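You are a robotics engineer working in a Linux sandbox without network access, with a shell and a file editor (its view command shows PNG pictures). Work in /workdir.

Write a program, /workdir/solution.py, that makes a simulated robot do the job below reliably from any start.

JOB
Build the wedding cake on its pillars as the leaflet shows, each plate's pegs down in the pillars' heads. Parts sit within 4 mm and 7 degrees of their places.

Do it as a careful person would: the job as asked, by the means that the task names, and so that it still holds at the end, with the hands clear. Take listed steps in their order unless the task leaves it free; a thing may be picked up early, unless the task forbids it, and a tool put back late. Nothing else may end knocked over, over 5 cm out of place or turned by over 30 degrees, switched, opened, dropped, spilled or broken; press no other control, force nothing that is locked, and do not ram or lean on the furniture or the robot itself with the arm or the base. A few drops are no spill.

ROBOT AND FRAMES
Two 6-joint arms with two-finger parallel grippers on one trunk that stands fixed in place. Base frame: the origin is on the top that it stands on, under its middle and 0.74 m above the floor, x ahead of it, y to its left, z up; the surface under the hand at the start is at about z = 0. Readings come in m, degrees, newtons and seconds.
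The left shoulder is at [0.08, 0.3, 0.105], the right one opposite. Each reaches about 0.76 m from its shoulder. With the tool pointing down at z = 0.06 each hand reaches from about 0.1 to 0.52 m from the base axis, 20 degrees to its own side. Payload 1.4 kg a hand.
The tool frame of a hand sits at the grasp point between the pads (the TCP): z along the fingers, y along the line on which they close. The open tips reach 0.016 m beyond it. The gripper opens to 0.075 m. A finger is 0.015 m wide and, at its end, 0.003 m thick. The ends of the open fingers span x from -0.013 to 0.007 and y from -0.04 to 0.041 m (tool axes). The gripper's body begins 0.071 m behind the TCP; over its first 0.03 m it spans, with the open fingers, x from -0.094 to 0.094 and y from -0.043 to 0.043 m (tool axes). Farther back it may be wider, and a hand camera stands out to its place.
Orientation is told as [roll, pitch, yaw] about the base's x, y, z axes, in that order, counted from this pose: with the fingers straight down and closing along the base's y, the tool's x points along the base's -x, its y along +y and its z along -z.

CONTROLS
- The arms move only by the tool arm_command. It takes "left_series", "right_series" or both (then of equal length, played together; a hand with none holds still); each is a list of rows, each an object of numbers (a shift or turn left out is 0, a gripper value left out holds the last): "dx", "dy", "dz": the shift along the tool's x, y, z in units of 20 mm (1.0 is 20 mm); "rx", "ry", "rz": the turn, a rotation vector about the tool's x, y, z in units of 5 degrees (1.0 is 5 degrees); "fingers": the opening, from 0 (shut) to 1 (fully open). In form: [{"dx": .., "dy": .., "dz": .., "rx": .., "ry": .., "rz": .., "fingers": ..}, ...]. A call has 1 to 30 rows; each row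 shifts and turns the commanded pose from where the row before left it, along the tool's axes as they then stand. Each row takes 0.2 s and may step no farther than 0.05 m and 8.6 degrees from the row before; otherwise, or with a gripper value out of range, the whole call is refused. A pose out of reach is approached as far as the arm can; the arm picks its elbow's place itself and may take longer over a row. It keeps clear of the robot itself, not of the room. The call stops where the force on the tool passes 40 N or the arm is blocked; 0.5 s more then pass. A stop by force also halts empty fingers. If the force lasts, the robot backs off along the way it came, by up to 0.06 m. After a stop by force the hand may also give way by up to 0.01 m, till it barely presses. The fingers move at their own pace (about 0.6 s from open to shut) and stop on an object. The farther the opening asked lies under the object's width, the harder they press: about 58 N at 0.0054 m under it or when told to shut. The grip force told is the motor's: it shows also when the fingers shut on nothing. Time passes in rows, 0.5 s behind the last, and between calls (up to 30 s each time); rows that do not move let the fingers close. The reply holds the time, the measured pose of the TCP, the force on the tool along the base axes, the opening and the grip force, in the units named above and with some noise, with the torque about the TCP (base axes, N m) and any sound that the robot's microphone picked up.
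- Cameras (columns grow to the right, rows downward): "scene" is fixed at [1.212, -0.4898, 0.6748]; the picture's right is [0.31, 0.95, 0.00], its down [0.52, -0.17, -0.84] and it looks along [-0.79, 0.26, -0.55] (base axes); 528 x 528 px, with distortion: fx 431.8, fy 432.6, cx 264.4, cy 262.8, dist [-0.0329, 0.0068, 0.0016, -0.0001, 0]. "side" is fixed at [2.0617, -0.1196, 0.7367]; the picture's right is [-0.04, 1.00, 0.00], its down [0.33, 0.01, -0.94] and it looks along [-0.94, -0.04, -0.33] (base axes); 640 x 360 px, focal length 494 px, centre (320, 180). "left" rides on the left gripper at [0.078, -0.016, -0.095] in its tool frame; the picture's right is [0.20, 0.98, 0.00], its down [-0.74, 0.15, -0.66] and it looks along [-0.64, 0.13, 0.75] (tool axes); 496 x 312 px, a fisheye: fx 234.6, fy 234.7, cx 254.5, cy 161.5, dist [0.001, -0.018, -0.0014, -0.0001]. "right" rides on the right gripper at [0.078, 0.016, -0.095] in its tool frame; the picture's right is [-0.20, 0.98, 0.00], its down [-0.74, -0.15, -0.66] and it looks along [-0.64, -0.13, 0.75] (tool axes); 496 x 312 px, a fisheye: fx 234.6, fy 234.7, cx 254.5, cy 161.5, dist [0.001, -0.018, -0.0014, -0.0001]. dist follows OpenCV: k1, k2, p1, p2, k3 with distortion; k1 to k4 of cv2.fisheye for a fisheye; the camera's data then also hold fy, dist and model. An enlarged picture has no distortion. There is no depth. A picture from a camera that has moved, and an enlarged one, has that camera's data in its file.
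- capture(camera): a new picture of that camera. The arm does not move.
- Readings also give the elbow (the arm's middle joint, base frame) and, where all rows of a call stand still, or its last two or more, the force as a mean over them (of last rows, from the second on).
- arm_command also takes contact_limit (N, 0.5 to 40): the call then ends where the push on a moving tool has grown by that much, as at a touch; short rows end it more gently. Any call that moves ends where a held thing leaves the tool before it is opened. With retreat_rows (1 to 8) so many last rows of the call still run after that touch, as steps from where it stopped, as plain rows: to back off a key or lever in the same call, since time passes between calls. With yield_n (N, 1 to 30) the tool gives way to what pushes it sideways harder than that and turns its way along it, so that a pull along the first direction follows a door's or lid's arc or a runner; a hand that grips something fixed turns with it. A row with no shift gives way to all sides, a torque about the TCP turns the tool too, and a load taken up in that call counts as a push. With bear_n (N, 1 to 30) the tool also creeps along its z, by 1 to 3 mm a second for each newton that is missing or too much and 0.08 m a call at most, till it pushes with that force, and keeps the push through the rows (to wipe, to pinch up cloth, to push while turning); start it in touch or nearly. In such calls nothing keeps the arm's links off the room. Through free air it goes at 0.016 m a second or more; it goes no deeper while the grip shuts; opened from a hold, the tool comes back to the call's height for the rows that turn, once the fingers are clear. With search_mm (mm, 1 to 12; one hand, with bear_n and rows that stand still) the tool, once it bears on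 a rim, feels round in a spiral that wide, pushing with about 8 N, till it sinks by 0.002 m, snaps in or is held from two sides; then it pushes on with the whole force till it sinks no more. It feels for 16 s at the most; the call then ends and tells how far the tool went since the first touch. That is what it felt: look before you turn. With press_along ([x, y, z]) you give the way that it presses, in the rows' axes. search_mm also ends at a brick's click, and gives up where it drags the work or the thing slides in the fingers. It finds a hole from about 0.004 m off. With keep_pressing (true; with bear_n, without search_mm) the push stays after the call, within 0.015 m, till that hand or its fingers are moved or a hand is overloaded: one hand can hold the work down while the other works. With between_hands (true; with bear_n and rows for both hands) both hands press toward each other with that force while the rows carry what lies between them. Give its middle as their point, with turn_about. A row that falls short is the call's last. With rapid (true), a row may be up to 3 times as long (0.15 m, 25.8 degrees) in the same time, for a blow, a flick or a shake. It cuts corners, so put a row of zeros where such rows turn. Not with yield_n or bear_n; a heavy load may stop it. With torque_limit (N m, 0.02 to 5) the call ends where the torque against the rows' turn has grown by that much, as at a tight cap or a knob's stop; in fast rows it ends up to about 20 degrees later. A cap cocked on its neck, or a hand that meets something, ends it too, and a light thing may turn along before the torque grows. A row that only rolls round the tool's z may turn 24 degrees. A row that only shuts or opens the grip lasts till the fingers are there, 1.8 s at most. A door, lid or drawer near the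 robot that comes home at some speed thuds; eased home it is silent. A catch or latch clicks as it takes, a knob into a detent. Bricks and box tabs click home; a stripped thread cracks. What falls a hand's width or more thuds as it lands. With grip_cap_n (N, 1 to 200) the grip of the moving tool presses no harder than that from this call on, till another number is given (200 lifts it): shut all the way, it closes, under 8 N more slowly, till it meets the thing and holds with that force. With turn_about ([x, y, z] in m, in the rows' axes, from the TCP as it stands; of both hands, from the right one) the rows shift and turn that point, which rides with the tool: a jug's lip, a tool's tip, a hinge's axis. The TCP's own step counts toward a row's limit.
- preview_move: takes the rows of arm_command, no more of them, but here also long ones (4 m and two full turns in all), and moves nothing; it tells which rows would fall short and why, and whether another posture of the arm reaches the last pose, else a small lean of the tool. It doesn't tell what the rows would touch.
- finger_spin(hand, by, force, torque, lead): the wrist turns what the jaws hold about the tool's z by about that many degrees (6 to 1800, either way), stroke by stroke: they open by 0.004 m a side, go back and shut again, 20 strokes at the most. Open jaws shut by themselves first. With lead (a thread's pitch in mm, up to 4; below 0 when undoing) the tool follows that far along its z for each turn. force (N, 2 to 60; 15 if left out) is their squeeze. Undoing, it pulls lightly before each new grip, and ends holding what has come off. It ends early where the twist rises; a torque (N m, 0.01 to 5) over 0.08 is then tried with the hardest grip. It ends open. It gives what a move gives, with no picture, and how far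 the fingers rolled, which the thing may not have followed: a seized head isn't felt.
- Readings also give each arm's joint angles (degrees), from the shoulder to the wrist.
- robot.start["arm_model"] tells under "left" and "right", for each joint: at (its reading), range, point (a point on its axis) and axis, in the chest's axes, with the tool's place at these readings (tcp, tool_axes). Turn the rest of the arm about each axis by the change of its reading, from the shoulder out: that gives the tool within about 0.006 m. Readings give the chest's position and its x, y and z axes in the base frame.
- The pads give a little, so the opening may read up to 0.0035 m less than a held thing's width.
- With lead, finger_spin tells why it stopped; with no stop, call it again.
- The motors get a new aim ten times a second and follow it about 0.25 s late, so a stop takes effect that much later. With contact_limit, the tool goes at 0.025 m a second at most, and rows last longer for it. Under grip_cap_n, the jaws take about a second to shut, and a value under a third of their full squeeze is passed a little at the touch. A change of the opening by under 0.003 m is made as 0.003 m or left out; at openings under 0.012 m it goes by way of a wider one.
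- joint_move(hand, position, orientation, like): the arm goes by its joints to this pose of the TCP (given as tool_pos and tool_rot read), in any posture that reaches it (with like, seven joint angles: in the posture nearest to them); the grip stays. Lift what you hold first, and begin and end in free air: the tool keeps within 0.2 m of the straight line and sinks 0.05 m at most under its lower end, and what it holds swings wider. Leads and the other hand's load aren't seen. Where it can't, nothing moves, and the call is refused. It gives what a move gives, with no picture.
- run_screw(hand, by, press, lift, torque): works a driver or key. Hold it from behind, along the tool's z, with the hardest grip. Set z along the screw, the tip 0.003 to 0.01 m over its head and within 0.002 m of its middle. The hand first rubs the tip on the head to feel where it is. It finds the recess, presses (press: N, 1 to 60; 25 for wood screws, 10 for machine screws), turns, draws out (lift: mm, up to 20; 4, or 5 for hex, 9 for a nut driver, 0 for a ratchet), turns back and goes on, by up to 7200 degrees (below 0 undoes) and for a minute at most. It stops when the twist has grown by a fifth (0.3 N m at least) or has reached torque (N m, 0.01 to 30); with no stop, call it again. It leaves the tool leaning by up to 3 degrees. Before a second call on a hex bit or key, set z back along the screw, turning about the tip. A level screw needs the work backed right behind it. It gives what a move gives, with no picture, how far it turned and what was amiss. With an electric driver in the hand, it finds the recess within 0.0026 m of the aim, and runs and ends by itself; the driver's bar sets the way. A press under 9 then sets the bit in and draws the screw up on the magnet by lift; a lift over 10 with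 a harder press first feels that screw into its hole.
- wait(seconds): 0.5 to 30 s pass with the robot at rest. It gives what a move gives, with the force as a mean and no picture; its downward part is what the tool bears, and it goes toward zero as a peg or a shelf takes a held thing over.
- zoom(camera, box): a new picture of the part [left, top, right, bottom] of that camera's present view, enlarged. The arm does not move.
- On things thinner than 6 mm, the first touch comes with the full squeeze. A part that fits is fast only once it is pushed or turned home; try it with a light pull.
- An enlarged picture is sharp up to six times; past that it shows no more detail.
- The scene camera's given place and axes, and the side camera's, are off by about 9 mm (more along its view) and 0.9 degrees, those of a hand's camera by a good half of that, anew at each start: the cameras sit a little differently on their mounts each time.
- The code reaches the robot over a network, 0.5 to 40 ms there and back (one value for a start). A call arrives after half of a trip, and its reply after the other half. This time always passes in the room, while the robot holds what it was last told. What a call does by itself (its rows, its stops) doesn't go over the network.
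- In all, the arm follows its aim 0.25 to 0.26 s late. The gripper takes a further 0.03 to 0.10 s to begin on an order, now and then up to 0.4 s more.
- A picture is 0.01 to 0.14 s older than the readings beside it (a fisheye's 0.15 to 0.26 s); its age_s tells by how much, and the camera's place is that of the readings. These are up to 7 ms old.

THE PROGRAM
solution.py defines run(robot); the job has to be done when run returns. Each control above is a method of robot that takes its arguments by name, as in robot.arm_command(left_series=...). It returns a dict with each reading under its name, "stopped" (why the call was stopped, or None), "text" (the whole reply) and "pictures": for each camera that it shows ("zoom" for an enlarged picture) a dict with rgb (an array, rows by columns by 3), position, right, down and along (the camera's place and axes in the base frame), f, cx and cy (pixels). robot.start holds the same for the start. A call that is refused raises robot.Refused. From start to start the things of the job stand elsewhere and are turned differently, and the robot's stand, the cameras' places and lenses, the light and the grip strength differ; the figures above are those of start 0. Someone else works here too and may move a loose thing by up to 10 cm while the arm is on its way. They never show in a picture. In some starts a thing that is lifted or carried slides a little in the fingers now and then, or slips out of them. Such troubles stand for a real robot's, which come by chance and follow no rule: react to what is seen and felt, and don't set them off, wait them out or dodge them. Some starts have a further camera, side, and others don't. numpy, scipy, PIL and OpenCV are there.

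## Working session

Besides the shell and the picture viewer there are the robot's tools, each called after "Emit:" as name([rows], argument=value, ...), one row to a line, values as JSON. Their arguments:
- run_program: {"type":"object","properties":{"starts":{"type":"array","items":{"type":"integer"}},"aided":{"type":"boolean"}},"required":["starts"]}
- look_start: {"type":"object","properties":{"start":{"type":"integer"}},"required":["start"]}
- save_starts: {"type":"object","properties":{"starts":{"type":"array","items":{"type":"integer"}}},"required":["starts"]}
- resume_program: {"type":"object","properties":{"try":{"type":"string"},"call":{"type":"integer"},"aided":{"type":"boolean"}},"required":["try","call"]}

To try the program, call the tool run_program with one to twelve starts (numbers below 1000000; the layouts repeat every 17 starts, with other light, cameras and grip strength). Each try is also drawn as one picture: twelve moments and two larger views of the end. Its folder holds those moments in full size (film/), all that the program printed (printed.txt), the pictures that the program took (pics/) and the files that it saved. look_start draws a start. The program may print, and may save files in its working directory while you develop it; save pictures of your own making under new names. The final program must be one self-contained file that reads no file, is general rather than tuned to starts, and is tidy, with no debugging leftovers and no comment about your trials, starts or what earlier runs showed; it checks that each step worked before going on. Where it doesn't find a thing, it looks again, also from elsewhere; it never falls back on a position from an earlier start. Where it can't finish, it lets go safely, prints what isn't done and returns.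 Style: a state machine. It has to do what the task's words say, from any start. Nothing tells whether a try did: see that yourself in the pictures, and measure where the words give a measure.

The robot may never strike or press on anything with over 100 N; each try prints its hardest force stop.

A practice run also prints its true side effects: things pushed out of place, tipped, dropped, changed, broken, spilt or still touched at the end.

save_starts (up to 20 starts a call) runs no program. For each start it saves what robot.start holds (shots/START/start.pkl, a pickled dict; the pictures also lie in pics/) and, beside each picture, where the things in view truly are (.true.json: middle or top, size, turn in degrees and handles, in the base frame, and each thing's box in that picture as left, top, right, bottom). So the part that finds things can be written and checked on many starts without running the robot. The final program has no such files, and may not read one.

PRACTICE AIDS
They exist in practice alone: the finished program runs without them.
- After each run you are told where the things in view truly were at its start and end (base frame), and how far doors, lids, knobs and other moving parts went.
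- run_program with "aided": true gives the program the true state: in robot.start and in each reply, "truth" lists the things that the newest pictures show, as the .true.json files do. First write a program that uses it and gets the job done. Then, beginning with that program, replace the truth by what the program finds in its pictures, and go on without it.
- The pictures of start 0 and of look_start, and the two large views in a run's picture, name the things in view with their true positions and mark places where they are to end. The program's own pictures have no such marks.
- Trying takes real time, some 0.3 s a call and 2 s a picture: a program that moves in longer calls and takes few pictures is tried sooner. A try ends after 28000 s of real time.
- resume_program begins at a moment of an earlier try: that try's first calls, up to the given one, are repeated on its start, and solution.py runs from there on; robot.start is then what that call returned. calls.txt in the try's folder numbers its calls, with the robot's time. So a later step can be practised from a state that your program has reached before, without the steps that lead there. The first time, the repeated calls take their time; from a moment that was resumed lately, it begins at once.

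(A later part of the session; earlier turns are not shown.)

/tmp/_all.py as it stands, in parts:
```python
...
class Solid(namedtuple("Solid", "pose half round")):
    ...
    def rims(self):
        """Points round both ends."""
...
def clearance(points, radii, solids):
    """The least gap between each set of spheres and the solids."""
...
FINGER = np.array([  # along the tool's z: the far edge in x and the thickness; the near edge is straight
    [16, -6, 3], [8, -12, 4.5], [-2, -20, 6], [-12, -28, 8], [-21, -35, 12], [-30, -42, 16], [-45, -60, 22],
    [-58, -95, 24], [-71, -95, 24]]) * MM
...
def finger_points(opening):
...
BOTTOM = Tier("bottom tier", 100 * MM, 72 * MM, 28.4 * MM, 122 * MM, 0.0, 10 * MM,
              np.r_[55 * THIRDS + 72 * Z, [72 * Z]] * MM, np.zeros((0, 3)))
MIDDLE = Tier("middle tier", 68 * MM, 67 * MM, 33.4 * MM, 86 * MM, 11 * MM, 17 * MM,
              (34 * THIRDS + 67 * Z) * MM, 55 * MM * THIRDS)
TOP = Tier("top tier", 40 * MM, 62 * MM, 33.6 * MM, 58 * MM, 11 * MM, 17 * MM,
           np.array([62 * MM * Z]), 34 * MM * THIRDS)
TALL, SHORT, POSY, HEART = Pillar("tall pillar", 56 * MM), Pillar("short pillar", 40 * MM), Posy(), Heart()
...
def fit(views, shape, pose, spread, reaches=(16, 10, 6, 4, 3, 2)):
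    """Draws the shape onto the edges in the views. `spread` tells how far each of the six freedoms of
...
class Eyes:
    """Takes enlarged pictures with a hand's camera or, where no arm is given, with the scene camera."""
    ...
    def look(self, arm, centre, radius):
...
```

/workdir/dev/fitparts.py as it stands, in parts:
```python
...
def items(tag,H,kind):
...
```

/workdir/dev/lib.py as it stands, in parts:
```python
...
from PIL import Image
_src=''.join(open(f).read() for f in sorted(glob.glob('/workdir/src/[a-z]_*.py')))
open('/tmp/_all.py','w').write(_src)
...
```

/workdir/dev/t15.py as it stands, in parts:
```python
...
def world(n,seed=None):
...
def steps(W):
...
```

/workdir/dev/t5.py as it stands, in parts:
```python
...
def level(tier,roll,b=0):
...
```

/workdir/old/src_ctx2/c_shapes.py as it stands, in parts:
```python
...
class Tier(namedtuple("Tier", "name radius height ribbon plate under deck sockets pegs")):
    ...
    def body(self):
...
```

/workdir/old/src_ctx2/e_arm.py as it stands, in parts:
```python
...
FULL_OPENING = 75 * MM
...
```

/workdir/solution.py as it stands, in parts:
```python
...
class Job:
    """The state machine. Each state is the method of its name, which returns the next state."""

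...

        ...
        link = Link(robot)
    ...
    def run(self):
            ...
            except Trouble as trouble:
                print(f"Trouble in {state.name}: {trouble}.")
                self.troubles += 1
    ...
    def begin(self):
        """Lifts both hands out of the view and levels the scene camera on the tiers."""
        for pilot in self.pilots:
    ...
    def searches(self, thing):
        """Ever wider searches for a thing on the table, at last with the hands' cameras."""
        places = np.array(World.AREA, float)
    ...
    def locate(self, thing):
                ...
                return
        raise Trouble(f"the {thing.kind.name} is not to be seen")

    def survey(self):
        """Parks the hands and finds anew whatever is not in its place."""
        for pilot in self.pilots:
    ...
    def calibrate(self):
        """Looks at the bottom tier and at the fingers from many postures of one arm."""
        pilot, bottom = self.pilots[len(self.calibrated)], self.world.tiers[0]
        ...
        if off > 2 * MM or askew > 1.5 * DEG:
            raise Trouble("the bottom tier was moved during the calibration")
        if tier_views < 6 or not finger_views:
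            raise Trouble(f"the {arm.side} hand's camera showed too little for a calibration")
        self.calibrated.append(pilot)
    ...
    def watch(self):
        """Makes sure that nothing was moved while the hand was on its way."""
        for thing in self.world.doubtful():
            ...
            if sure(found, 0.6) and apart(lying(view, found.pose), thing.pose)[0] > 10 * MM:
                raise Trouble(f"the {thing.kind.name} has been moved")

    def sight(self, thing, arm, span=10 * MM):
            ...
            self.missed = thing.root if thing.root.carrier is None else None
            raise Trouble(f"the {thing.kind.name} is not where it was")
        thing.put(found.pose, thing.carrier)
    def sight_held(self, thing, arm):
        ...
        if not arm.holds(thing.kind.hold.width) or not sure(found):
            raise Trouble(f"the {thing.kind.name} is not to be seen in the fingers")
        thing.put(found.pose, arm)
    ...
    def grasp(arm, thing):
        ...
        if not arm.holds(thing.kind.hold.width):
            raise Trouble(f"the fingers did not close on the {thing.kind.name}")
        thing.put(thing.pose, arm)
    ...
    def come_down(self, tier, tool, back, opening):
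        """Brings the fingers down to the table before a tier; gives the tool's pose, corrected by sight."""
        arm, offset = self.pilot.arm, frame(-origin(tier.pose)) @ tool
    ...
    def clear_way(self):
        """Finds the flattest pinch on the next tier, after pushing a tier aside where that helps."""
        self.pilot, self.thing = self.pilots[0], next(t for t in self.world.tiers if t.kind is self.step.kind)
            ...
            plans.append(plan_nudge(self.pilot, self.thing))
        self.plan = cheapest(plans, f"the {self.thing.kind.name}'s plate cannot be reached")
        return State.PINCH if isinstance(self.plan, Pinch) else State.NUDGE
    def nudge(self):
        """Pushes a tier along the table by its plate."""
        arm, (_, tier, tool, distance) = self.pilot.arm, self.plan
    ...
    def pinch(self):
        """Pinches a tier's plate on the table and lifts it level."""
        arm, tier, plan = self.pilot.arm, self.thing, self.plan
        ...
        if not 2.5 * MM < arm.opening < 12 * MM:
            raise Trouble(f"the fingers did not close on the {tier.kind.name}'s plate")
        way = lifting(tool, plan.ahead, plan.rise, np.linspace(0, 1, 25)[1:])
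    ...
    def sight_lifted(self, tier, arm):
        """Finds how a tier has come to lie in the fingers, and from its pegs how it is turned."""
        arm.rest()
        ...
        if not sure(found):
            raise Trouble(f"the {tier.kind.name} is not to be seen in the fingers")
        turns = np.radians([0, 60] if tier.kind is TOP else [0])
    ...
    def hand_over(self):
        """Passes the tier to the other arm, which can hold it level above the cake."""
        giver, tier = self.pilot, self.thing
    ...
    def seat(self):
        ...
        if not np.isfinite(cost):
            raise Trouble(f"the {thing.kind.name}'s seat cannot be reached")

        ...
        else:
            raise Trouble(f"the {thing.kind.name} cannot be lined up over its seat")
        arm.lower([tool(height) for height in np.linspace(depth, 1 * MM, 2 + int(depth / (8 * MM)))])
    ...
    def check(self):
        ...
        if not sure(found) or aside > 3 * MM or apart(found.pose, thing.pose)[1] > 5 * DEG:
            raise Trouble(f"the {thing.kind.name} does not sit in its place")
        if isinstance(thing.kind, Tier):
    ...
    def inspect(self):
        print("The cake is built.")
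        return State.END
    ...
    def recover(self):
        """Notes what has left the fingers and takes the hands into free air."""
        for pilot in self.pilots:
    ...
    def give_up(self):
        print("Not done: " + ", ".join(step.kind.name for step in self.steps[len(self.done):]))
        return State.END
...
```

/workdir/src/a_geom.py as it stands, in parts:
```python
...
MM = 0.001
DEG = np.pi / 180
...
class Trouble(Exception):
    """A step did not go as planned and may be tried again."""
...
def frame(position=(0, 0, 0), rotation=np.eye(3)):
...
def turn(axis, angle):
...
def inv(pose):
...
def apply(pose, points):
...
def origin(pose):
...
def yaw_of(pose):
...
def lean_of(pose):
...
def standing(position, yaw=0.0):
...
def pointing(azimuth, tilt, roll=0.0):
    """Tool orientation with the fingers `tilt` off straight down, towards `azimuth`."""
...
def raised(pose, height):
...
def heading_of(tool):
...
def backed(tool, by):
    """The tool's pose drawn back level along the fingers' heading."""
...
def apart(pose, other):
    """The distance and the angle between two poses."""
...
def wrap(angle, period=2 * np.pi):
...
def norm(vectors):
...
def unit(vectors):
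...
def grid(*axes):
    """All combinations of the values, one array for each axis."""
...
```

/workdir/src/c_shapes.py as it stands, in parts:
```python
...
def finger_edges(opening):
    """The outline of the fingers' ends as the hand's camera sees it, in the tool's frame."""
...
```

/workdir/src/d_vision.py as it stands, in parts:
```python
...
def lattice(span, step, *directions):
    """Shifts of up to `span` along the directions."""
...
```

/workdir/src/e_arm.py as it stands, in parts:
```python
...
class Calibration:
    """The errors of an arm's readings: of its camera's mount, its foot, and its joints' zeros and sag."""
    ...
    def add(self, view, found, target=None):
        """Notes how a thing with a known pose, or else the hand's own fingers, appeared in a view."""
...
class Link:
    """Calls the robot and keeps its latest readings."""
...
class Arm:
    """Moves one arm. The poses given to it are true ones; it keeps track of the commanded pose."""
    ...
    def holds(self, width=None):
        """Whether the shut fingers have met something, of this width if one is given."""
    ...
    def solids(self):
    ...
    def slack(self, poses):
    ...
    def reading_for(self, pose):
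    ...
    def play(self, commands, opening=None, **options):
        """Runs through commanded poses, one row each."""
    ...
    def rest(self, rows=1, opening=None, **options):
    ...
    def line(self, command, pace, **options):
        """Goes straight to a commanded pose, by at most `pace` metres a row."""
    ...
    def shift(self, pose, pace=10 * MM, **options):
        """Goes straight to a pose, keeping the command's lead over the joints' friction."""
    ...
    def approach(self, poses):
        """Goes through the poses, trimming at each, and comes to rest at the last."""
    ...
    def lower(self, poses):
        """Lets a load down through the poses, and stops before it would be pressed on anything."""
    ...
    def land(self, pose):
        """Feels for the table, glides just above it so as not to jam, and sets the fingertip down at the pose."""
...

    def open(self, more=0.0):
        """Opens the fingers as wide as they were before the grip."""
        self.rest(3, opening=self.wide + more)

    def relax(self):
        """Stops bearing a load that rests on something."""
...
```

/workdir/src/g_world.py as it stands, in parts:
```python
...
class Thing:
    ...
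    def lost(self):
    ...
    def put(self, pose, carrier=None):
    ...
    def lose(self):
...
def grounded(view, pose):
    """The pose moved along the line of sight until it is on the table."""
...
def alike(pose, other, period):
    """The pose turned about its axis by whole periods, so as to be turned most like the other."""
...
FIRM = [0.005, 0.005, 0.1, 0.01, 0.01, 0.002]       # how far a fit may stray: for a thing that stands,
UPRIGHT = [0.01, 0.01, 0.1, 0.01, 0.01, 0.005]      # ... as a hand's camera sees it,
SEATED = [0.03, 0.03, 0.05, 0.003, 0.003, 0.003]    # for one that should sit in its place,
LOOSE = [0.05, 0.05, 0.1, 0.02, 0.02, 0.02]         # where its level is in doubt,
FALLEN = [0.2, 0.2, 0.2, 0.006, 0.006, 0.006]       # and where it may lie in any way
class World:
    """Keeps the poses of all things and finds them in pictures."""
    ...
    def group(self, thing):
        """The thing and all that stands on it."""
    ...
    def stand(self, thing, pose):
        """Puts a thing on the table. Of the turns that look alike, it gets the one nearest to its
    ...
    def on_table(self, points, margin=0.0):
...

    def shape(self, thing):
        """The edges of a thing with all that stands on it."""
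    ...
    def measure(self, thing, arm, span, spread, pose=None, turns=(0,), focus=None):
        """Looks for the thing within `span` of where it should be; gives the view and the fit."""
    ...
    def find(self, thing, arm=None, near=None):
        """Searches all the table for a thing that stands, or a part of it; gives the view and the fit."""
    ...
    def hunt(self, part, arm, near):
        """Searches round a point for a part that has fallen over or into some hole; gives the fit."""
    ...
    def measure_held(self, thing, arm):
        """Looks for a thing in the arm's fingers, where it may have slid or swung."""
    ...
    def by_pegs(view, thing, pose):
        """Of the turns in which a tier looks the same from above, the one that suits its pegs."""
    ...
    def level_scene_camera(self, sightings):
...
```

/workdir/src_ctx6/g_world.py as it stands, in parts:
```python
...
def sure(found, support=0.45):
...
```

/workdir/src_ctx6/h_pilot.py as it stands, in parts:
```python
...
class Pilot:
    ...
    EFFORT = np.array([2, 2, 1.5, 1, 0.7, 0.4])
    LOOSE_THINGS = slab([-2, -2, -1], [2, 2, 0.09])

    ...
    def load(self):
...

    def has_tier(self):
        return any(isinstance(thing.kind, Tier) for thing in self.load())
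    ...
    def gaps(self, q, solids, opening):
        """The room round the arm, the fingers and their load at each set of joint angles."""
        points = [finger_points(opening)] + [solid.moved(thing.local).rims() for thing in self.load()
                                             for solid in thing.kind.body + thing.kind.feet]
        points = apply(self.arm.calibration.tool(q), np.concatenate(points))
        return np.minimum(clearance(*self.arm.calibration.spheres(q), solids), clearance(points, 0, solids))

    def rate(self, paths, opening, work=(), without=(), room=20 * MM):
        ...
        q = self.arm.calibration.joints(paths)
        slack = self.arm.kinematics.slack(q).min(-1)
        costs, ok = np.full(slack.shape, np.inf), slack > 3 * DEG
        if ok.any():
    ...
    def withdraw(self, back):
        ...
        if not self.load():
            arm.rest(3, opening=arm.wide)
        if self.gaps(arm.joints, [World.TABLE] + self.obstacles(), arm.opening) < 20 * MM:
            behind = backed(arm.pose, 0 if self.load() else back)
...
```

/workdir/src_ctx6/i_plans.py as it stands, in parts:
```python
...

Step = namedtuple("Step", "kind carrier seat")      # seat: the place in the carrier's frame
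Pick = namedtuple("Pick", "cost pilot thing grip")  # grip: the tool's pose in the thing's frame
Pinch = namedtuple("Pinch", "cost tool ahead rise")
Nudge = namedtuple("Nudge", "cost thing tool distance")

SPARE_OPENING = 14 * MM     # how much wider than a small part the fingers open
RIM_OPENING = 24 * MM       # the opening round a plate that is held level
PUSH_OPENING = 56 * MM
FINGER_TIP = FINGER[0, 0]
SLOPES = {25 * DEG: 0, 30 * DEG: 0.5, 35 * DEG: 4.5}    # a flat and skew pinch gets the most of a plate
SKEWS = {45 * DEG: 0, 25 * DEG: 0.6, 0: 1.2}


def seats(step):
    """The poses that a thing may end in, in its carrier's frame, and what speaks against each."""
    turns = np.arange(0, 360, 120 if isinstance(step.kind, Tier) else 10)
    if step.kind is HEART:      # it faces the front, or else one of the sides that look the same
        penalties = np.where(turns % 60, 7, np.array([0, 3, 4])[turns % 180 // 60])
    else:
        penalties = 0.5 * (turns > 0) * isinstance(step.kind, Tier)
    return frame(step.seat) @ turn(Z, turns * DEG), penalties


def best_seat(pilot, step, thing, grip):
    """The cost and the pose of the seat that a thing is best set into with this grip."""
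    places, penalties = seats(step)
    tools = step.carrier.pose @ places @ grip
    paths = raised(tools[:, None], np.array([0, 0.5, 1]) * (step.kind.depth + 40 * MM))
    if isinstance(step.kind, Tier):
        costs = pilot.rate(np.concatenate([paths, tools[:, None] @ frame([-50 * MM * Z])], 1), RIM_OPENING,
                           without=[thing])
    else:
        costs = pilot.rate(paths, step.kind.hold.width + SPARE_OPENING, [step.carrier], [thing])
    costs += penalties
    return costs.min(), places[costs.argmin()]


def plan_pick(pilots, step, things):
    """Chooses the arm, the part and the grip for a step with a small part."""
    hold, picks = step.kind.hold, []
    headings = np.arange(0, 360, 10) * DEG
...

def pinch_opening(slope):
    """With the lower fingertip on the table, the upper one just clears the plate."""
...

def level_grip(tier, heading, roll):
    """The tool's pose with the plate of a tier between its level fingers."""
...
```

```bash
cd /workdir; python3 - <<'E'
def sub(f,a,b,n=1):
    s=open('src/'+f).read();assert s.count(a)>=1,(f,a);assert n==0 or s.count(a)==n,(f,a,s.count(a));open('src/'+f,'w').write(s.replace(a,b))
sub('h_pilot.py','''    LOOSE_THINGS = slab''','''    STRETCHED = 31 * DEG        # with its elbow bent less, the arm has no reach left for corrections
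    LOOSE_THINGS = slab''')
sub('h_pilot.py','''        slack = self.arm.kinematics.slack(q).min(-1)
''','''        slack = np.fmin(self.arm.kinematics.slack(q), q[..., 2] - self.STRETCHED).min(-1)
''')
sub('h_pilot.py','''            arm.rest(3, opening=arm.wide)
''','''            arm.open()
''')
sub('h_pilot.py','''        points = [finger_points(opening)] + [solid.moved(thing.local).rims() for thing in self.load()
                                             for solid in thing.kind.body + thing.kind.feet]
        points = apply(self.arm.calibration.tool(q), np.concatenate(points))
''','''        points = apply(self.arm.calibration.tool(q), np.r_[finger_points(opening), self.load_points()])
''')
sub('h_pilot.py','''    def has_tier(self):''','''    def load_points(self):
        """Points round what the hand holds, in the tool's frame."""
        return np.reshape([solid.moved(thing.local).rims() for thing in self.load()
                           for solid in thing.kind.body + thing.kind.feet], (-1, 3))

    def has_tier(self):''')
s=open('src/i_plans.py').read()
a=s.index('Step = namedtuple');b=s.index('def pinch_opening')
s=s[:a]+'''Step = namedtuple("Step", "kind carrier seat")                  # seat: the place in the carrier's frame
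Pick = namedtuple("Pick", "cost pilot thing hold spin grip")    # the grip is that on the thing turned by the spin
Pinch = namedtuple("Pinch", "cost tool ahead rise")
Nudge = namedtuple("Nudge", "cost thing tool distance")

PUSH_OPENING = 56 * MM
FINGER_TIP = FINGER[0, 0]
LONGEST_TURN = 28 * DEG     # how far the closing fingers can turn the heart in its socket
SLOPES = {25 * DEG: 0, 30 * DEG: 0.5, 35 * DEG: 4.5}    # a flat and skew pinch gets the most of a plate
SKEWS = {45 * DEG: 0, 25 * DEG: 0.6, 0: 1.2}


def cheapest(options, complaint):
    best = min(options, key=lambda option: option[0], default=(np.inf,))
    if not np.isfinite(best[0]):
        raise Trouble(complaint)
    return best


def lowest(poses, points):
    return apply(poses, points)[..., 2].min(-1)


def drawn_back(tools):
    """For each pose a path of two: the pose, and the one with the fingers drawn off a plate."""
    return np.stack([tools, tools @ frame(-50 * MM * Z)], 1)


def best_seat(pilot, step, thing, grip, opening):
    """The cost and the pose, in its carrier's frame, of the seat that a thing is best set into with this grip."""
    tier = isinstance(step.kind, Tier)
    turns = np.arange(0, 360, 120 if tier else 10) * DEG
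    places = frame(step.seat) @ turn(Z, turns)
    tools = step.carrier.pose @ places @ grip
    paths = raised(tools[:, None], np.array([0, 0.5, 1]) * (step.kind.depth + 40 * MM))
    if tier:
        costs = pilot.rate(np.concatenate([paths, drawn_back(tools)], 1), opening, without=[thing]) + 0.5 * (turns > 0)
    else:
        costs = pilot.rate(paths, opening, [step.carrier], [thing])
    if step.kind is HEART:      # unless it faces the front, it has to be turned afterwards
        costs += 2 * np.ceil(np.abs(wrap(turns, HEART.symmetry)).round(3) / LONGEST_TURN)
    return costs.min(), places[costs.argmin()]


def rate_grips(pilot, part, hold, grips):
    """The cost of coming down on a part with each of the grips."""
    tools = part.pose @ grips
    costs = pilot.rate(raised(tools[:, None], np.array([0, 0.035, 0.07])), hold.opening, [part.carrier], [part])
    return np.where(lowest(tools, finger_points(hold.opening)) > 1 * MM, costs, np.inf)


def plan_pick(pilots, step, parts):
    """Chooses the arm, the part and the grip for a step with a small part. A fallen part goes first."""
    picks = []
    for (rank, hold), pilot in itertools.product(enumerate(step.kind.holds), pilots):
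        for heading, tilt in itertools.product(hold.headings, hold.tilts):
            grip = hold.grip(heading, tilt)
            cost = best_seat(pilot, step, parts[0], grip, hold.opening)[0] + 0.5 * abs(tilt - 35 * DEG) + 10 * rank
            for part in parts if np.isfinite(cost) else ():
                costs = cost + rate_grips(pilot, part, hold, turn(Z, hold.spins) @ grip) - 30 * (part.carrier is None)
                picks.append(Pick(costs.min(), pilot, part, hold, hold.spins[costs.argmin()], grip))
    return cheapest(picks, f"no grip on the {step.kind.name} can be reached")


def plan_turn(pilots, heart):
    """Chooses the first of the pinches that turn the seated heart to the front, one way round or the other."""
    hold, askew, plans = HEART.holds[0], wrap(yaw_of(heart.local), HEART.symmetry), []
    grips = np.concatenate([hold.grip(heading, hold.tilts) for heading in hold.headings])

    def pinch(spin):
        rated = [(pilot, rate_grips(pilot, heart, hold, turn(Z, spin) @ grips)) for pilot in pilots]
        return min((Pick(costs.min(), pilot, heart, hold, spin, grips[costs.argmin()]) for pilot, costs in rated),
                   key=lambda pick: pick.cost)

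    for angle in (-askew, np.sign(askew) * HEART.symmetry - askew):
        pinches = [pinch(spin) for spin in np.linspace(0, angle, int(abs(angle) / LONGEST_TURN) + 2)[1:]]
        plans.append(pinches[0]._replace(cost=sum(each.cost for each in pinches)))
    return cheapest(plans, "the heart topper cannot be reached to turn it")


'''+s[b:]
a=s.index('def level_grip')
s=s[:a]+'''def level_grips(pilot, step, tier):
    """The grips with a tier's plate between level fingers that suit its seat, each with its cost there."""
    grips = [tier.kind.hold.grip(heading, np.pi / 2, roll)
             for heading, roll in itertools.product(np.arange(0, 360, 10) * DEG, (-90 * DEG, 90 * DEG))]
    rated = [(best_seat(pilot, step, tier, grip, tier.kind.hold.opening)[0], grip) for grip in grips]
    return [(cost, grip) for cost, grip in rated if np.isfinite(cost)]


def plan_handover(giver, taker, step, tier):
    """Chooses where the held tier is handed over, and the taker's grip."""
    given, near = inv(tier.local), (origin(tier.pose) + origin(step.carrier.pose)) / 2
    x, y, z, yaw = grid(np.arange(0.4, 0.66, 0.05), np.arange(-0.3, 0.11, 0.05), (0.17, 0.22, 0.27, 0.32),
                        np.arange(0, 360, 15) * DEG)
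    places, opening, plans = standing(np.c_[x, y, z], yaw), tier.kind.hold.opening, []
    room = clearance(apply(places, tier.kind.body[1].rims()), 0, giver.world.solids([tier]))
    costs = giver.rate(drawn_back(places @ given), opening, room=40 * MM)
    costs += 4 * norm(origin(places) - near) + np.where(room > 45 * MM, 0, np.inf)
    kept = costs.argsort()[:300]
    places, costs = places[kept], costs[kept]
    for seating, grip in level_grips(taker, step, tier):
        if unit(origin(grip)[:2]) @ unit(origin(given)[:2]) < np.cos(100 * DEG):
            total = costs + seating + taker.rate(drawn_back(places @ grip), opening, without=[tier], room=40 * MM)
            plans.append((total.min(), places[total.argmin()], grip))
    return cheapest(plans, f"there is no place to hand the {tier.kind.name} over")[1:]


def plan_retake(pilot, step, tier):
    """Chooses the grip on a tier that rests askew on its pillars."""
    plans = [(cost + pilot.rate(drawn_back((tier.pose @ grip)[None]), tier.kind.hold.opening, without=[tier])[0], grip)
             for cost, grip in level_grips(pilot, step, tier)]
    return cheapest(plans, f"the {tier.kind.name} cannot be taken up again")[1]


def plan_set_down(pilot):
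    """Chooses a free place on the table for what the hand holds. Gives the tool's pose at which
    the load touches it, and that from which the fingers leave: a tier is let down flat first."""
    arm, points, tier = pilot.arm, pilot.load_points(), pilot.has_tier()
    tilt, roll = (62 * DEG, np.sign(arm.pose[2, 1]) * 90 * DEG) if tier else (15 * DEG, 0)
    x, y, heading = grid(np.arange(0.2, 0.7, 0.03), np.arange(-0.5, 0.2, 0.03), np.arange(-120, 121, 20) * DEG)
    tools = frame(np.c_[x, y, 0 * x]) @ pointing(heading, tilt, roll)
    room = clearance(apply(tools, points) * [1, 1, 0] + 5 * MM * Z, 0, pilot.obstacles())
    kept = pilot.world.on_table(apply(tools, points), 20 * MM) & (room > 10 * MM)
    tools, room = tools[kept], room[kept]
    touch = raised(tools, -lowest(tools, points))
    leave = raised(tools, 2 * MM - lowest(tools, finger_points(arm.wide))) if tier else touch
    costs = pilot.rate(np.stack([touch, raised(touch, 60 * MM), leave, backed(leave, 25 * MM)], 1), arm.wide)
    costs += 30 * MM / room + 3 * norm(origin(touch) - origin(arm.pose))
    return cheapest(zip(costs, touch, leave), "there is no free place on the table")[1:]
'''
open('src/i_plans.py','w').write(s)
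E
cat > src/j_job.py <<'E'


# ---------------------------------------------------------------- the job

State = enum.Enum("State", "BEGIN SURVEY CALIBRATE CHOOSE PICK CLEAR_WAY NUDGE PINCH HAND_OVER SEAT CHECK FACE_FRONT "
                           "INSPECT RECOVER SEEK RETAKE SET_DOWN GIVE_UP END")

SETBACKS = Trouble, ValueError, cv2.error       # the last two: a picture or a pose that the sums cannot use


class Job:
    """The state machine. Each state is the method of its name, which returns the next state."""

    PATIENCE = 10       # troubles in one step before the job is given up
    FUMBLES = 4         # troubles with one grip before the thing is set down and taken anew

    def __init__(self, robot):
        link = Link(robot)
        self.arms = [Arm(link, "right"), Arm(link, "left")]
        self.eyes = Eyes(link, self.arms)
        self.world = World(self.eyes)
        self.pilots = [Pilot(self.world, *self.arms), Pilot(self.world, *self.arms[::-1])]
        self.giver, self.taker = self.pilots
        bottom, middle, top = self.world.tiers
        self.steps = [Step(POSY, bottom, BOTTOM.sockets[3]),
                      *[Step(TALL, bottom, socket) for socket in BOTTOM.sockets[:3]],
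                      Step(MIDDLE, bottom, (BOTTOM.height + TALL.height - MIDDLE.depth) * Z),
                      *[Step(SHORT, middle, socket) for socket in MIDDLE.sockets],
                      Step(TOP, middle, (MIDDLE.height + SHORT.height - TOP.depth) * Z),
                      Step(HEART, top, TOP.sockets[0])]
        self.done = []                      # the thing that each finished step has set
        self.calibrated = []
        self.pilot = self.thing = self.plan = None      # who works on what, and how
        self.missed = None                  # a thing that a hand's camera did not find in its place
        self.troubles = self.fumbles = self.nudges = 0

    @property
    def step(self):
        """The first step that is not done, or else the last."""
        return self.steps[min(len(self.done), len(self.steps) - 1)]

    def run(self):
        state = State.BEGIN
        while state is not State.END:
            for pilot in self.pilots:
                pilot.whim = 0.3 * max(self.troubles - 1, 0)
            try:
                state = getattr(self, state.name.lower())()
            except SETBACKS as trouble:
                print(f"Trouble in {state.name}: {trouble}.")
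                self.troubles += 1
                self.fumbles += 1
                state = State.RECOVER if self.troubles <= self.PATIENCE else State.GIVE_UP

    # ---- finding everything

    def begin(self):
        """Lifts both hands out of the view and levels the scene camera on the tiers."""
        for pilot in self.pilots:
            if origin(pilot.arm.pose)[2] < 0.16:
                pilot.arm.shift(raised(pilot.arm.pose, 60 * MM) @ turn(Y, -10 * DEG), 20 * MM)
            pilot.park()
        sightings = {tier: self.world.find(tier)[1] for tier in self.world.tiers}
        sightings = {tier: found for tier, found in sightings.items() if found.sure(0.6)}
        if sightings:
            poses = self.world.level_scene_camera(list(sightings.values()))
            self.locate(self.world.leaflet)
            for tier, pose in zip(sightings, poses):
                self.world.stand(tier, pose)
        return State.SURVEY

    def park(self):
        for pilot in self.pilots:
            pilot.park()

    def viewpoints(self, point):
        """Brings one hand's camera after the other to places from which it sees a point; yields its arm."""
        for pilot in self.pilots:
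            self.park()
            for q in [] if pilot.has_tier() else pilot.lookouts(point, 2):
                pilot.travel(q)
                pilot.arm.rest()
                yield pilot.arm
        self.park()

    def searches(self, thing):
        """Ever wider searches for a thing on the table, at last with the hands' cameras."""
        places = World.AREA if thing.lost_at is None else [thing.lost_at * [1, 1, 0]]
        if thing.local is not None:
            yield self.world.measure(thing, None, 6 * MM, FIRM)
            places = [origin(thing.pose)]
        yield self.world.find(thing)
        for place in places:
            for arm in self.viewpoints(place + 50 * MM * Z):
                yield self.world.find(thing, arm, place + thing.kind.middle)

    def locate(self, thing):
        for view, found in self.searches(thing):
            if found.sure(0.52) and found.merit > 0.25:
                self.world.stand(thing, grounded(view, found.pose))
                self.park()
                return
        raise Trouble(f"the {thing.kind.name} is not to be seen")

    def survey(self):
        """Parks the hands and finds anew whatever is not in its place."""
        self.park()
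        doubtful = self.world.doubtful()
        for thing in self.world.standing:
            if thing in doubtful or thing is self.missed:
                self.locate(thing)
        self.missed = None
        return State.CALIBRATE if len(self.calibrated) < len(self.pilots) else State.CHOOSE

    def calibrate(self):
        """Looks at the bottom tier and at the fingers from many postures of one arm."""
        pilot, bottom = self.pilots[len(self.calibrated)], self.world.tiers[0]
        arm, tier_views, finger_views = pilot.arm, 0, 0
        arm.calibration, before = Calibration(arm.kinematics), bottom.pose
        for q in pilot.lookouts(bottom.middle + 25 * MM * Z, 8):
            pilot.travel(q, FULL_OPENING)
            arm.rest()
            view, found = self.world.measure(bottom, arm, (30 if tier_views else 70) * MM, [0.1] * 3 + [0.02] * 3)
            if found.sure(0.6):
                arm.calibration.add(view, found, bottom.pose)
                tier_views += 1
            if finger_views < 3:
                view = self.eyes.look(arm, origin(arm.pose), 55 * MM)
                view.solids = []
                found = fit(view, finger_edges(arm.opening), arm.pose, [0.01] * 3 + [0.004] * 3, (24, 16, 10, 6, 3, 2))
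                if found.sure(0.6):
                    arm.calibration.add(view, found)
                    finger_views += 1
        pilot.park()
        self.locate(bottom)
        off, askew = apart(before, bottom.pose)
        if off > 2 * MM or askew > 1.5 * DEG:
            raise Trouble("the bottom tier was moved during the calibration")
        if tier_views < 6 or not finger_views:
            raise Trouble(f"the {arm.side} hand's camera showed too little for a calibration")
        self.calibrated.append(pilot)
        return State.SURVEY

    def choose(self):
        """Picks the state that carries the present step on from where it stands."""
        if any(thing.lost for thing in self.world.things):
            return State.SEEK
        if len(self.done) == len(self.steps):
            return State.INSPECT if self.faces_front() else State.FACE_FRONT
        if any(pilot.load() for pilot in self.pilots):
            if self.fumbles >= self.FUMBLES:
                return State.SET_DOWN
            return State.HAND_OVER if self.giver.has_tier() else State.SEAT
        if isinstance(self.step.kind, Part):
            return State.PICK
        self.thing = next(tier for tier in self.world.tiers if tier.kind is self.step.kind)
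        return State.CLEAR_WAY if self.thing.carrier is None else State.RETAKE

    def watch(self):
        """Makes sure that nothing was moved while the hand was on its way."""
        for thing in self.world.doubtful():
            view, found = self.world.find(thing)
            if found.merit > 0.55 and apart(grounded(view, found.pose), thing.pose)[0] > 10 * MM:
                raise Trouble(f"the {thing.kind.name} has been moved")

    def sight(self, thing, arm, span=10 * MM, focus=None):
        """Moves a thing, with all that it stands on, to where the hand's camera sees it."""
        arm.rest()
        root = thing.root
        stands = root.carrier is None and root in self.world.standing
        view, found = self.world.measure(thing, arm, span, FALLEN if root in self.world.parts else UPRIGHT, focus=focus)
        moved = found.pose @ inv(thing.pose) @ root.pose
        if not found.sure() or stands and abs(origin(moved)[2]) > 10 * MM:
            self.missed = root if stands else None
            if root in self.world.parts:
                root.lose()
            raise Trouble(f"the {thing.kind.name} is not where it was")
        root.put(moved, root.carrier)
        return view

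    def sight_held(self, thing, arm):
        view, found = self.world.measure_held(thing, arm)
        if not arm.holds() or not found.sure():
            raise Trouble(f"the {thing.kind.name} is not to be seen in the fingers")
        thing.put(found.pose, arm)
        return view

    def check_pegs(self, view, tier):
        """Plans anew where a held tier's pegs prove to be turned otherwise than was thought."""
        pose = self.world.by_pegs(view, tier, tier.pose)
        if apart(pose, tier.pose)[1] > 30 * DEG:
            tier.put(alike(pose, self.world.tiers[0].pose, tier.kind.symmetry), tier.carrier)
            raise Trouble(f"the {tier.kind.name}'s pegs are not where they were thought to be")

    # ---- taking a thing up

    def grasp(self, arm, thing, hold, spin=0.0):
        arm.rest(6, opening=0, grip_cap_n=hold.force)
        if not arm.holds(hold.width):
            if isinstance(thing.kind, Part) and self.troubles > 1 and thing not in self.done:
                thing.lose()
            raise Trouble(f"the fingers did not close on the {thing.kind.name}")
        thing.put(thing.pose @ turn(Z, spin), arm)
        self.fumbles = 0

    def reach_for(self, pick):
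        """Brings the open fingers round a small part, guided by the hand's camera."""
        _, self.pilot, self.thing, hold, spin, grip = pick
        arm, part, grip = self.pilot.arm, self.thing, turn(Z, spin) @ grip
        self.pilot.go(raised(part.pose @ grip, 70 * MM), hold.opening)
        self.watch()
        for height, span in ((70 * MM, 20 * MM), (38 * MM, 8 * MM)):
            arm.approach([raised(part.pose @ grip, height)])
            self.sight(part.carrier or part, arm, span, (part.middle, 75 * MM))
        arm.approach(raised(part.pose @ grip, np.array([30, 12, 0]) * MM))
        return part.pose @ grip

    def pick(self):
        """Draws a small part out of its block, or lifts it from where it fell."""
        free = [part for part in self.world.parts if part.kind is self.step.kind and part not in self.done]
        pick = plan_pick(self.pilots, self.step, free)
        arm, tool = pick.pilot.arm, self.reach_for(pick)
        self.grasp(arm, pick.thing, pick.hold, pick.spin)
        arm.shift(raised(tool, 30 * MM), 6 * MM)
        arm.shift(raised(tool, 70 * MM))
        arm.rest()
        self.sight_held(pick.thing, arm)
        return State.SEAT

    def come_down(self, tier, tool, back, opening):
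        """Brings the fingers down to the table before a tier; gives the tool's pose, corrected by sight."""
        arm, offset = self.pilot.arm, frame(-origin(tier.pose)) @ tool
        self.pilot.go(raised(backed(tool, back), 90 * MM), opening)
        self.watch()
        for height, span in ((90 * MM, 20 * MM), (30 * MM, 10 * MM)):
            arm.approach([raised(backed(tool, back), height)])
            self.sight(tier, arm, span)
            tool = frame(origin(tier.pose)) @ offset
        arm.approach(raised(backed(tool, back), np.array([12, 5]) * MM))
        return tool

    def clear_way(self):
        """Finds the flattest pinch on the next tier, after pushing a tier aside where that helps."""
        self.pilot = self.giver
        plans = [plan_pinch(self.pilot, self.thing)]
        if plans[0].cost > 7.5 and self.nudges < 4:
            plans.append(plan_nudge(self.pilot, self.thing))
        self.plan = cheapest(plans, f"the {self.thing.kind.name}'s plate cannot be reached")
        return State.PINCH if isinstance(self.plan, Pinch) else State.NUDGE

    def nudge(self):
        """Pushes a tier along the table by its plate."""
        arm, (_, tier, tool, distance) = self.pilot.arm, self.plan
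        self.nudges += 1
        end = backed(self.come_down(tier, tool, 25 * MM, PUSH_OPENING), -distance)
        self.missed = tier
        arm.approach(backed(end, np.array([distance + 15 * MM, distance / 2, 0])))
        tier.put(frame(distance * heading_of(end)) @ tier.pose)
        arm.shift(backed(end, 25 * MM))
        arm.shift(raised(backed(end, 25 * MM), 90 * MM))
        return State.SURVEY

    def pinch(self):
        """Pinches a tier's plate on the table and lifts it level."""
        arm, tier, plan = self.pilot.arm, self.thing, self.plan
        tool = self.come_down(tier, plan.tool, 22 * MM, pinch_opening(np.arcsin(-plan.tool[2, 2])))
        arm.land(backed(tool, -3 * MM))
        arm.rest(3, opening=0, grip_cap_n=tier.kind.hold.force)
        if not 2.5 * MM < arm.opening < 12 * MM:
            raise Trouble(f"the fingers did not close on the {tier.kind.name}'s plate")
        way = lifting(tool, plan.ahead, plan.rise, np.linspace(0, 1, 25)[1:])
        tier.carrier, tier.local = arm, inv(way[-1]) @ frame(origin(way[-1]) - origin(tool)) @ tier.pose
        self.fumbles = 0
        arm.play([arm.reading_for(pose) for pose in way])
        self.sight_lifted(tier, arm)
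        return State.HAND_OVER

    def sight_lifted(self, tier, arm):
        """Finds how a tier has come to lie in the fingers, and from its pegs how it is turned."""
        arm.rest()
        tool, pose = arm.pose, tier.pose @ frame(tier.kind.hold.height * Z)
        between = frame(-tool[:3, 1] * ((origin(pose) - origin(tool)) @ tool[:3, 1])) @ tier.pose
        view, found = self.world.measure(tier, arm, 15 * MM, LOOSE, between, np.arange(-24, 25, 6) * DEG)
        if not found.sure():
            raise Trouble(f"the {tier.kind.name} is not to be seen in the fingers")
        pose = self.world.by_pegs(view, tier, found.pose)
        tier.put(alike(pose, self.world.tiers[0].pose, tier.kind.symmetry), arm)

    def take_by_rim(self, tier, grip):
        """Slides the taker's level fingers over the plate of a tier that is off the table, and shuts them."""
        arm = self.taker.arm
        self.taker.go(tier.pose @ grip @ frame(-55 * MM * Z), tier.kind.hold.opening)
        for back, span in ((55 * MM, 25 * MM), (24 * MM, 8 * MM)):
            arm.approach([tier.pose @ grip @ frame(-back * Z)])
            self.check_pegs(self.sight(tier, arm, span), tier)
        arm.approach(tier.pose @ grip @ frame(np.outer([-10 * MM, 0], Z)))
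        self.grasp(arm, tier, tier.kind.hold)
        self.pilot = self.taker

    def hand_over(self):
        """Passes the tier to the other arm, which can hold it level above the cake."""
        arm, tier = self.giver.arm, self.thing
        place, grip = plan_handover(self.giver, self.taker, self.step, tier)
        self.giver.go(place @ inv(tier.local))
        arm.rest()
        self.check_pegs(self.sight_held(tier, arm), tier)
        sag = origin(arm.command)[2] - origin(arm.reading)[2]
        self.take_by_rim(tier, grip)
        self.taker.arm.line(raised(self.taker.arm.command, sag), 5 * MM)
        arm.relax()
        arm.rest(3, opening=tier.kind.hold.opening + 8 * MM)
        arm.shift(arm.pose @ frame(-50 * MM * Z))
        self.giver.park()
        return State.SEAT

    # ---- setting a thing in its place

    def line_up(self, seat):
        """Holds the thing just above its seat, by what the hand's camera shows of both; gives the seat."""
        arm, thing, carrier = self.pilot.arm, self.thing, self.step.carrier
        for gap in np.array([25, 5, 5, 5, 5, 5]) * MM:
            arm.approach([carrier.pose @ raised(seat, thing.kind.depth + gap) @ inv(thing.local)])
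            self.sight(carrier, arm, gap + 2 * MM)
            self.sight_held(thing, arm)
            off, askew = apart(carrier.pose @ raised(seat, thing.kind.depth + 5 * MM), thing.pose)
            if off < 1.5 * MM and askew < 1.5 * DEG:
                return
        raise Trouble(f"the {thing.kind.name} cannot be lined up over its seat")

    def seat(self):
        """Carries the thing over its seat, lines it up and lets it down."""
        arm, thing, carrier, depth = self.pilot.arm, self.thing, self.step.carrier, self.thing.kind.depth
        cost, seat = best_seat(self.pilot, self.step, thing, inv(thing.local), arm.wide)
        if not np.isfinite(cost):
            raise Trouble(f"the {thing.kind.name}'s seat cannot be reached")
        self.pilot.go(carrier.pose @ raised(seat, depth + 40 * MM) @ inv(thing.local))
        self.line_up(seat)
        tool, tier = carrier.pose @ seat @ inv(thing.local), isinstance(thing.kind, Tier)
        short = 0 if tier else np.clip(2 * MM - lowest(inv(thing.local), finger_points(arm.wide)), 0, 12 * MM)
        arm.lower(raised(tool, np.linspace(depth, max(short, 1 * MM), 2 + int(depth / (8 * MM)))))
        arm.relax()
        thing.put(carrier.pose @ seat, carrier)
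        arm.open()
        arm.shift(arm.pose @ frame(-50 * MM * Z) if tier else raised(arm.pose, 60 * MM))
        return State.CHECK

    def sits(self, thing, arm):
        """Whether a camera shows the thing in its place on its carrier; gives the pose seen, or None."""
        below = self.world.measure(thing.carrier, arm, 10 * MM, UPRIGHT)[1]
        place = below.pose @ thing.local
        view, found = self.world.measure(thing, arm, 4 * MM, SEATED, place)
        middle, wanted = (origin(pose @ frame(thing.kind.middle)) for pose in (found.pose, place))
        aside = norm(np.cross(middle - wanted, unit(middle - origin(view.pose))))
        askew = apart(found.pose, place)[1] if isinstance(thing.kind, Tier) else lean_of(inv(place) @ found.pose)
        if below.sure() and found.sure() and aside < 3 * MM and askew < 5 * DEG:
            return inv(below.pose) @ found.pose

    def confirm(self, thing, arm):
        """Looks at a seated thing, and from elsewhere if need be; one that is not in its place counts as lost."""
        for camera in itertools.chain([arm], self.viewpoints(thing.middle)):
            local = self.sits(thing, camera)
            if local is not None:
                return local
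        thing.lose()
        raise Trouble(f"the {thing.kind.name} does not sit in its place")

    def check(self):
        """Makes sure that the step has worked."""
        thing = self.thing
        self.pilot.arm.rest()
        local = self.confirm(thing, self.pilot.arm)
        if isinstance(thing.kind, Tier):
            thing.local = alike(local, np.eye(4), thing.kind.symmetry)
        self.done.append(thing)
        self.troubles = self.nudges = 0
        return State.SURVEY

    def faces_front(self):
        return abs(wrap(yaw_of(self.done[-1].local), HEART.symmetry)) < 3 * DEG

    def face_front(self):
        """Turns the heart in its socket towards the front, by shutting the fingers on it."""
        pick = plan_turn(self.pilots, self.done[-1])
        arm, heart, top = pick.pilot.arm, pick.thing, pick.thing.carrier
        self.reach_for(pick)
        self.grasp(arm, heart, pick.hold, pick.spin)
        heart.put(heart.pose, top)
        arm.open()
        arm.shift(raised(arm.pose, 60 * MM))
        self.done.pop()
        return State.CHECK

    def inspect(self):
        """Looks the finished cake over once the hands are clear."""
        heart = self.done.pop()
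        self.confirm(heart, None)
        self.done.append(heart)
        self.park()
        print("The cake is built.")
        return State.END

    # ---- troubles

    def clear_hands(self):
        """Notes what has left the fingers and takes the hands into free air."""
        for pilot in self.pilots:
            for thing in [] if pilot.arm.holds() else pilot.load():
                thing.lose()
        for pilot in sorted(self.pilots, key=lambda pilot: len(pilot.load())):
            pilot.withdraw(25 * MM if isinstance(self.step.kind, Tier) else 0)

    def recover(self):
        self.clear_hands()
        for thing in self.world.group(self.world.tiers[0])[1:]:
            if thing not in self.done:
                thing.lose()
        return State.SURVEY

    def leads(self, part):
        """Places where a fallen part may be: where it was lost, where the scene camera shows its like, and round."""
        lost_at = part.lost_at * [1, 1, 0]
        around = sorted(lost_at + lattice(0.2, 0.2, X, Y), key=lambda place: norm(place - lost_at))
        around = [place for place in around if self.world.on_table(place[None], 0.1)]
        yield lost_at
        for place in around:
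            found = self.world.hunt(part, None, place)
            if found.merit > 0.45:
                yield origin(found.pose)
        yield from around[1:]

    def seek(self):
        """Looks for a thing that has left the fingers or is not in its seat."""
        thing, step = next(thing for thing in self.world.things if thing.lost), self.step
        if isinstance(thing.kind, Tier):
            seat = step.carrier.pose @ frame(step.seat)
            found = self.world.measure(thing, None, 25 * MM, LOOSE, seat, np.arange(-60, 60, 6) * DEG)[1]
            if found.sure(0.55) and apart(found.pose, seat)[0] < 35 * MM:
                thing.put(alike(found.pose, seat, thing.kind.likeness), step.carrier)
            else:
                self.locate(thing)
            return State.SURVEY
        for place in self.leads(thing):
            for arm in self.viewpoints(place * [1, 1, 0] + self.world.height_near(place) * Z):
                found = self.world.hunt(thing, arm, place)
                if found.merit > 0.55:
                    thing.put(found.pose)
                    return State.SURVEY
        print(f"The {thing.kind.name} is not to be found.")
        return State.GIVE_UP

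    def retake(self):
        """Lifts a tier that has come to rest askew on its pillars."""
        self.take_by_rim(self.thing, plan_retake(self.taker, self.step, self.thing))
        self.taker.arm.approach(raised(self.taker.arm.pose, np.array([15, 30]) * MM))
        return State.SEAT

    def set_down(self):
        """Lays what a hand holds on a free part of the table."""
        for pilot in self.pilots:
            for thing in pilot.load():
                arm, (touch, leave) = pilot.arm, plan_set_down(pilot)
                pilot.go(raised(touch, 60 * MM))
                arm.approach(raised(touch, np.array([30, 8]) * MM))
                arm.shift(touch, 3 * MM)
                thing.lose()
                arm.relax()
                arm.open()
                arm.shift(leave, 4 * MM)
                arm.shift(backed(leave, 25 * MM * isinstance(thing.kind, Tier)), 5 * MM)
                arm.shift(raised(arm.pose, 60 * MM))
        return State.SURVEY

    def give_up(self):
        """Lets go safely and tells what is not done."""
        for action in (self.clear_hands, self.set_down, self.park):
            with contextlib.suppress(*SETBACKS):
                action()
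        left = [step.kind.name for step in self.steps[len(self.done):]] or ["turning the heart topper to the front"]
        print("Not done: " + ", ".join(left) + ".")
        return State.END


def run(robot):
    Job(robot).run()
E
python3 - <<'E'
def sub(f,a,b,n=1):
    s=open('/workdir/src/'+f).read();assert s.count(a)>=1,(f,a);assert n==0 or s.count(a)==n,(f,a,s.count(a));open('/workdir/src/'+f,'w').write(s.replace(a,b))
sub('g_world.py','''    def shape(self, thing):''','''    def height_near(self, point):
        """The height of the highest thing at a point of the table."""
        column = point * [1, 1, 0] + np.outer(np.arange(0, 0.3, 0.01), Z)
        return max(column[clearance(column[:, None], 0, [self.TABLE] + self.solids()) < 15 * MM, 2])

    def shape(self, thing):''')
sub('e_arm.py','''    def open(self, more=0.0):
        """Opens the fingers as wide as they were before the grip."""
        self.rest(3, opening=self.wide + more)''','''    def open(self):
        """Opens the fingers as wide as they were before the grip."""
        self.rest(3, opening=self.wide)''')
sub('j_job.py',"by what the hand's camera shows of both; gives the seat.","by what the hand's camera shows of both.")
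E
```

```text
(no output)
```

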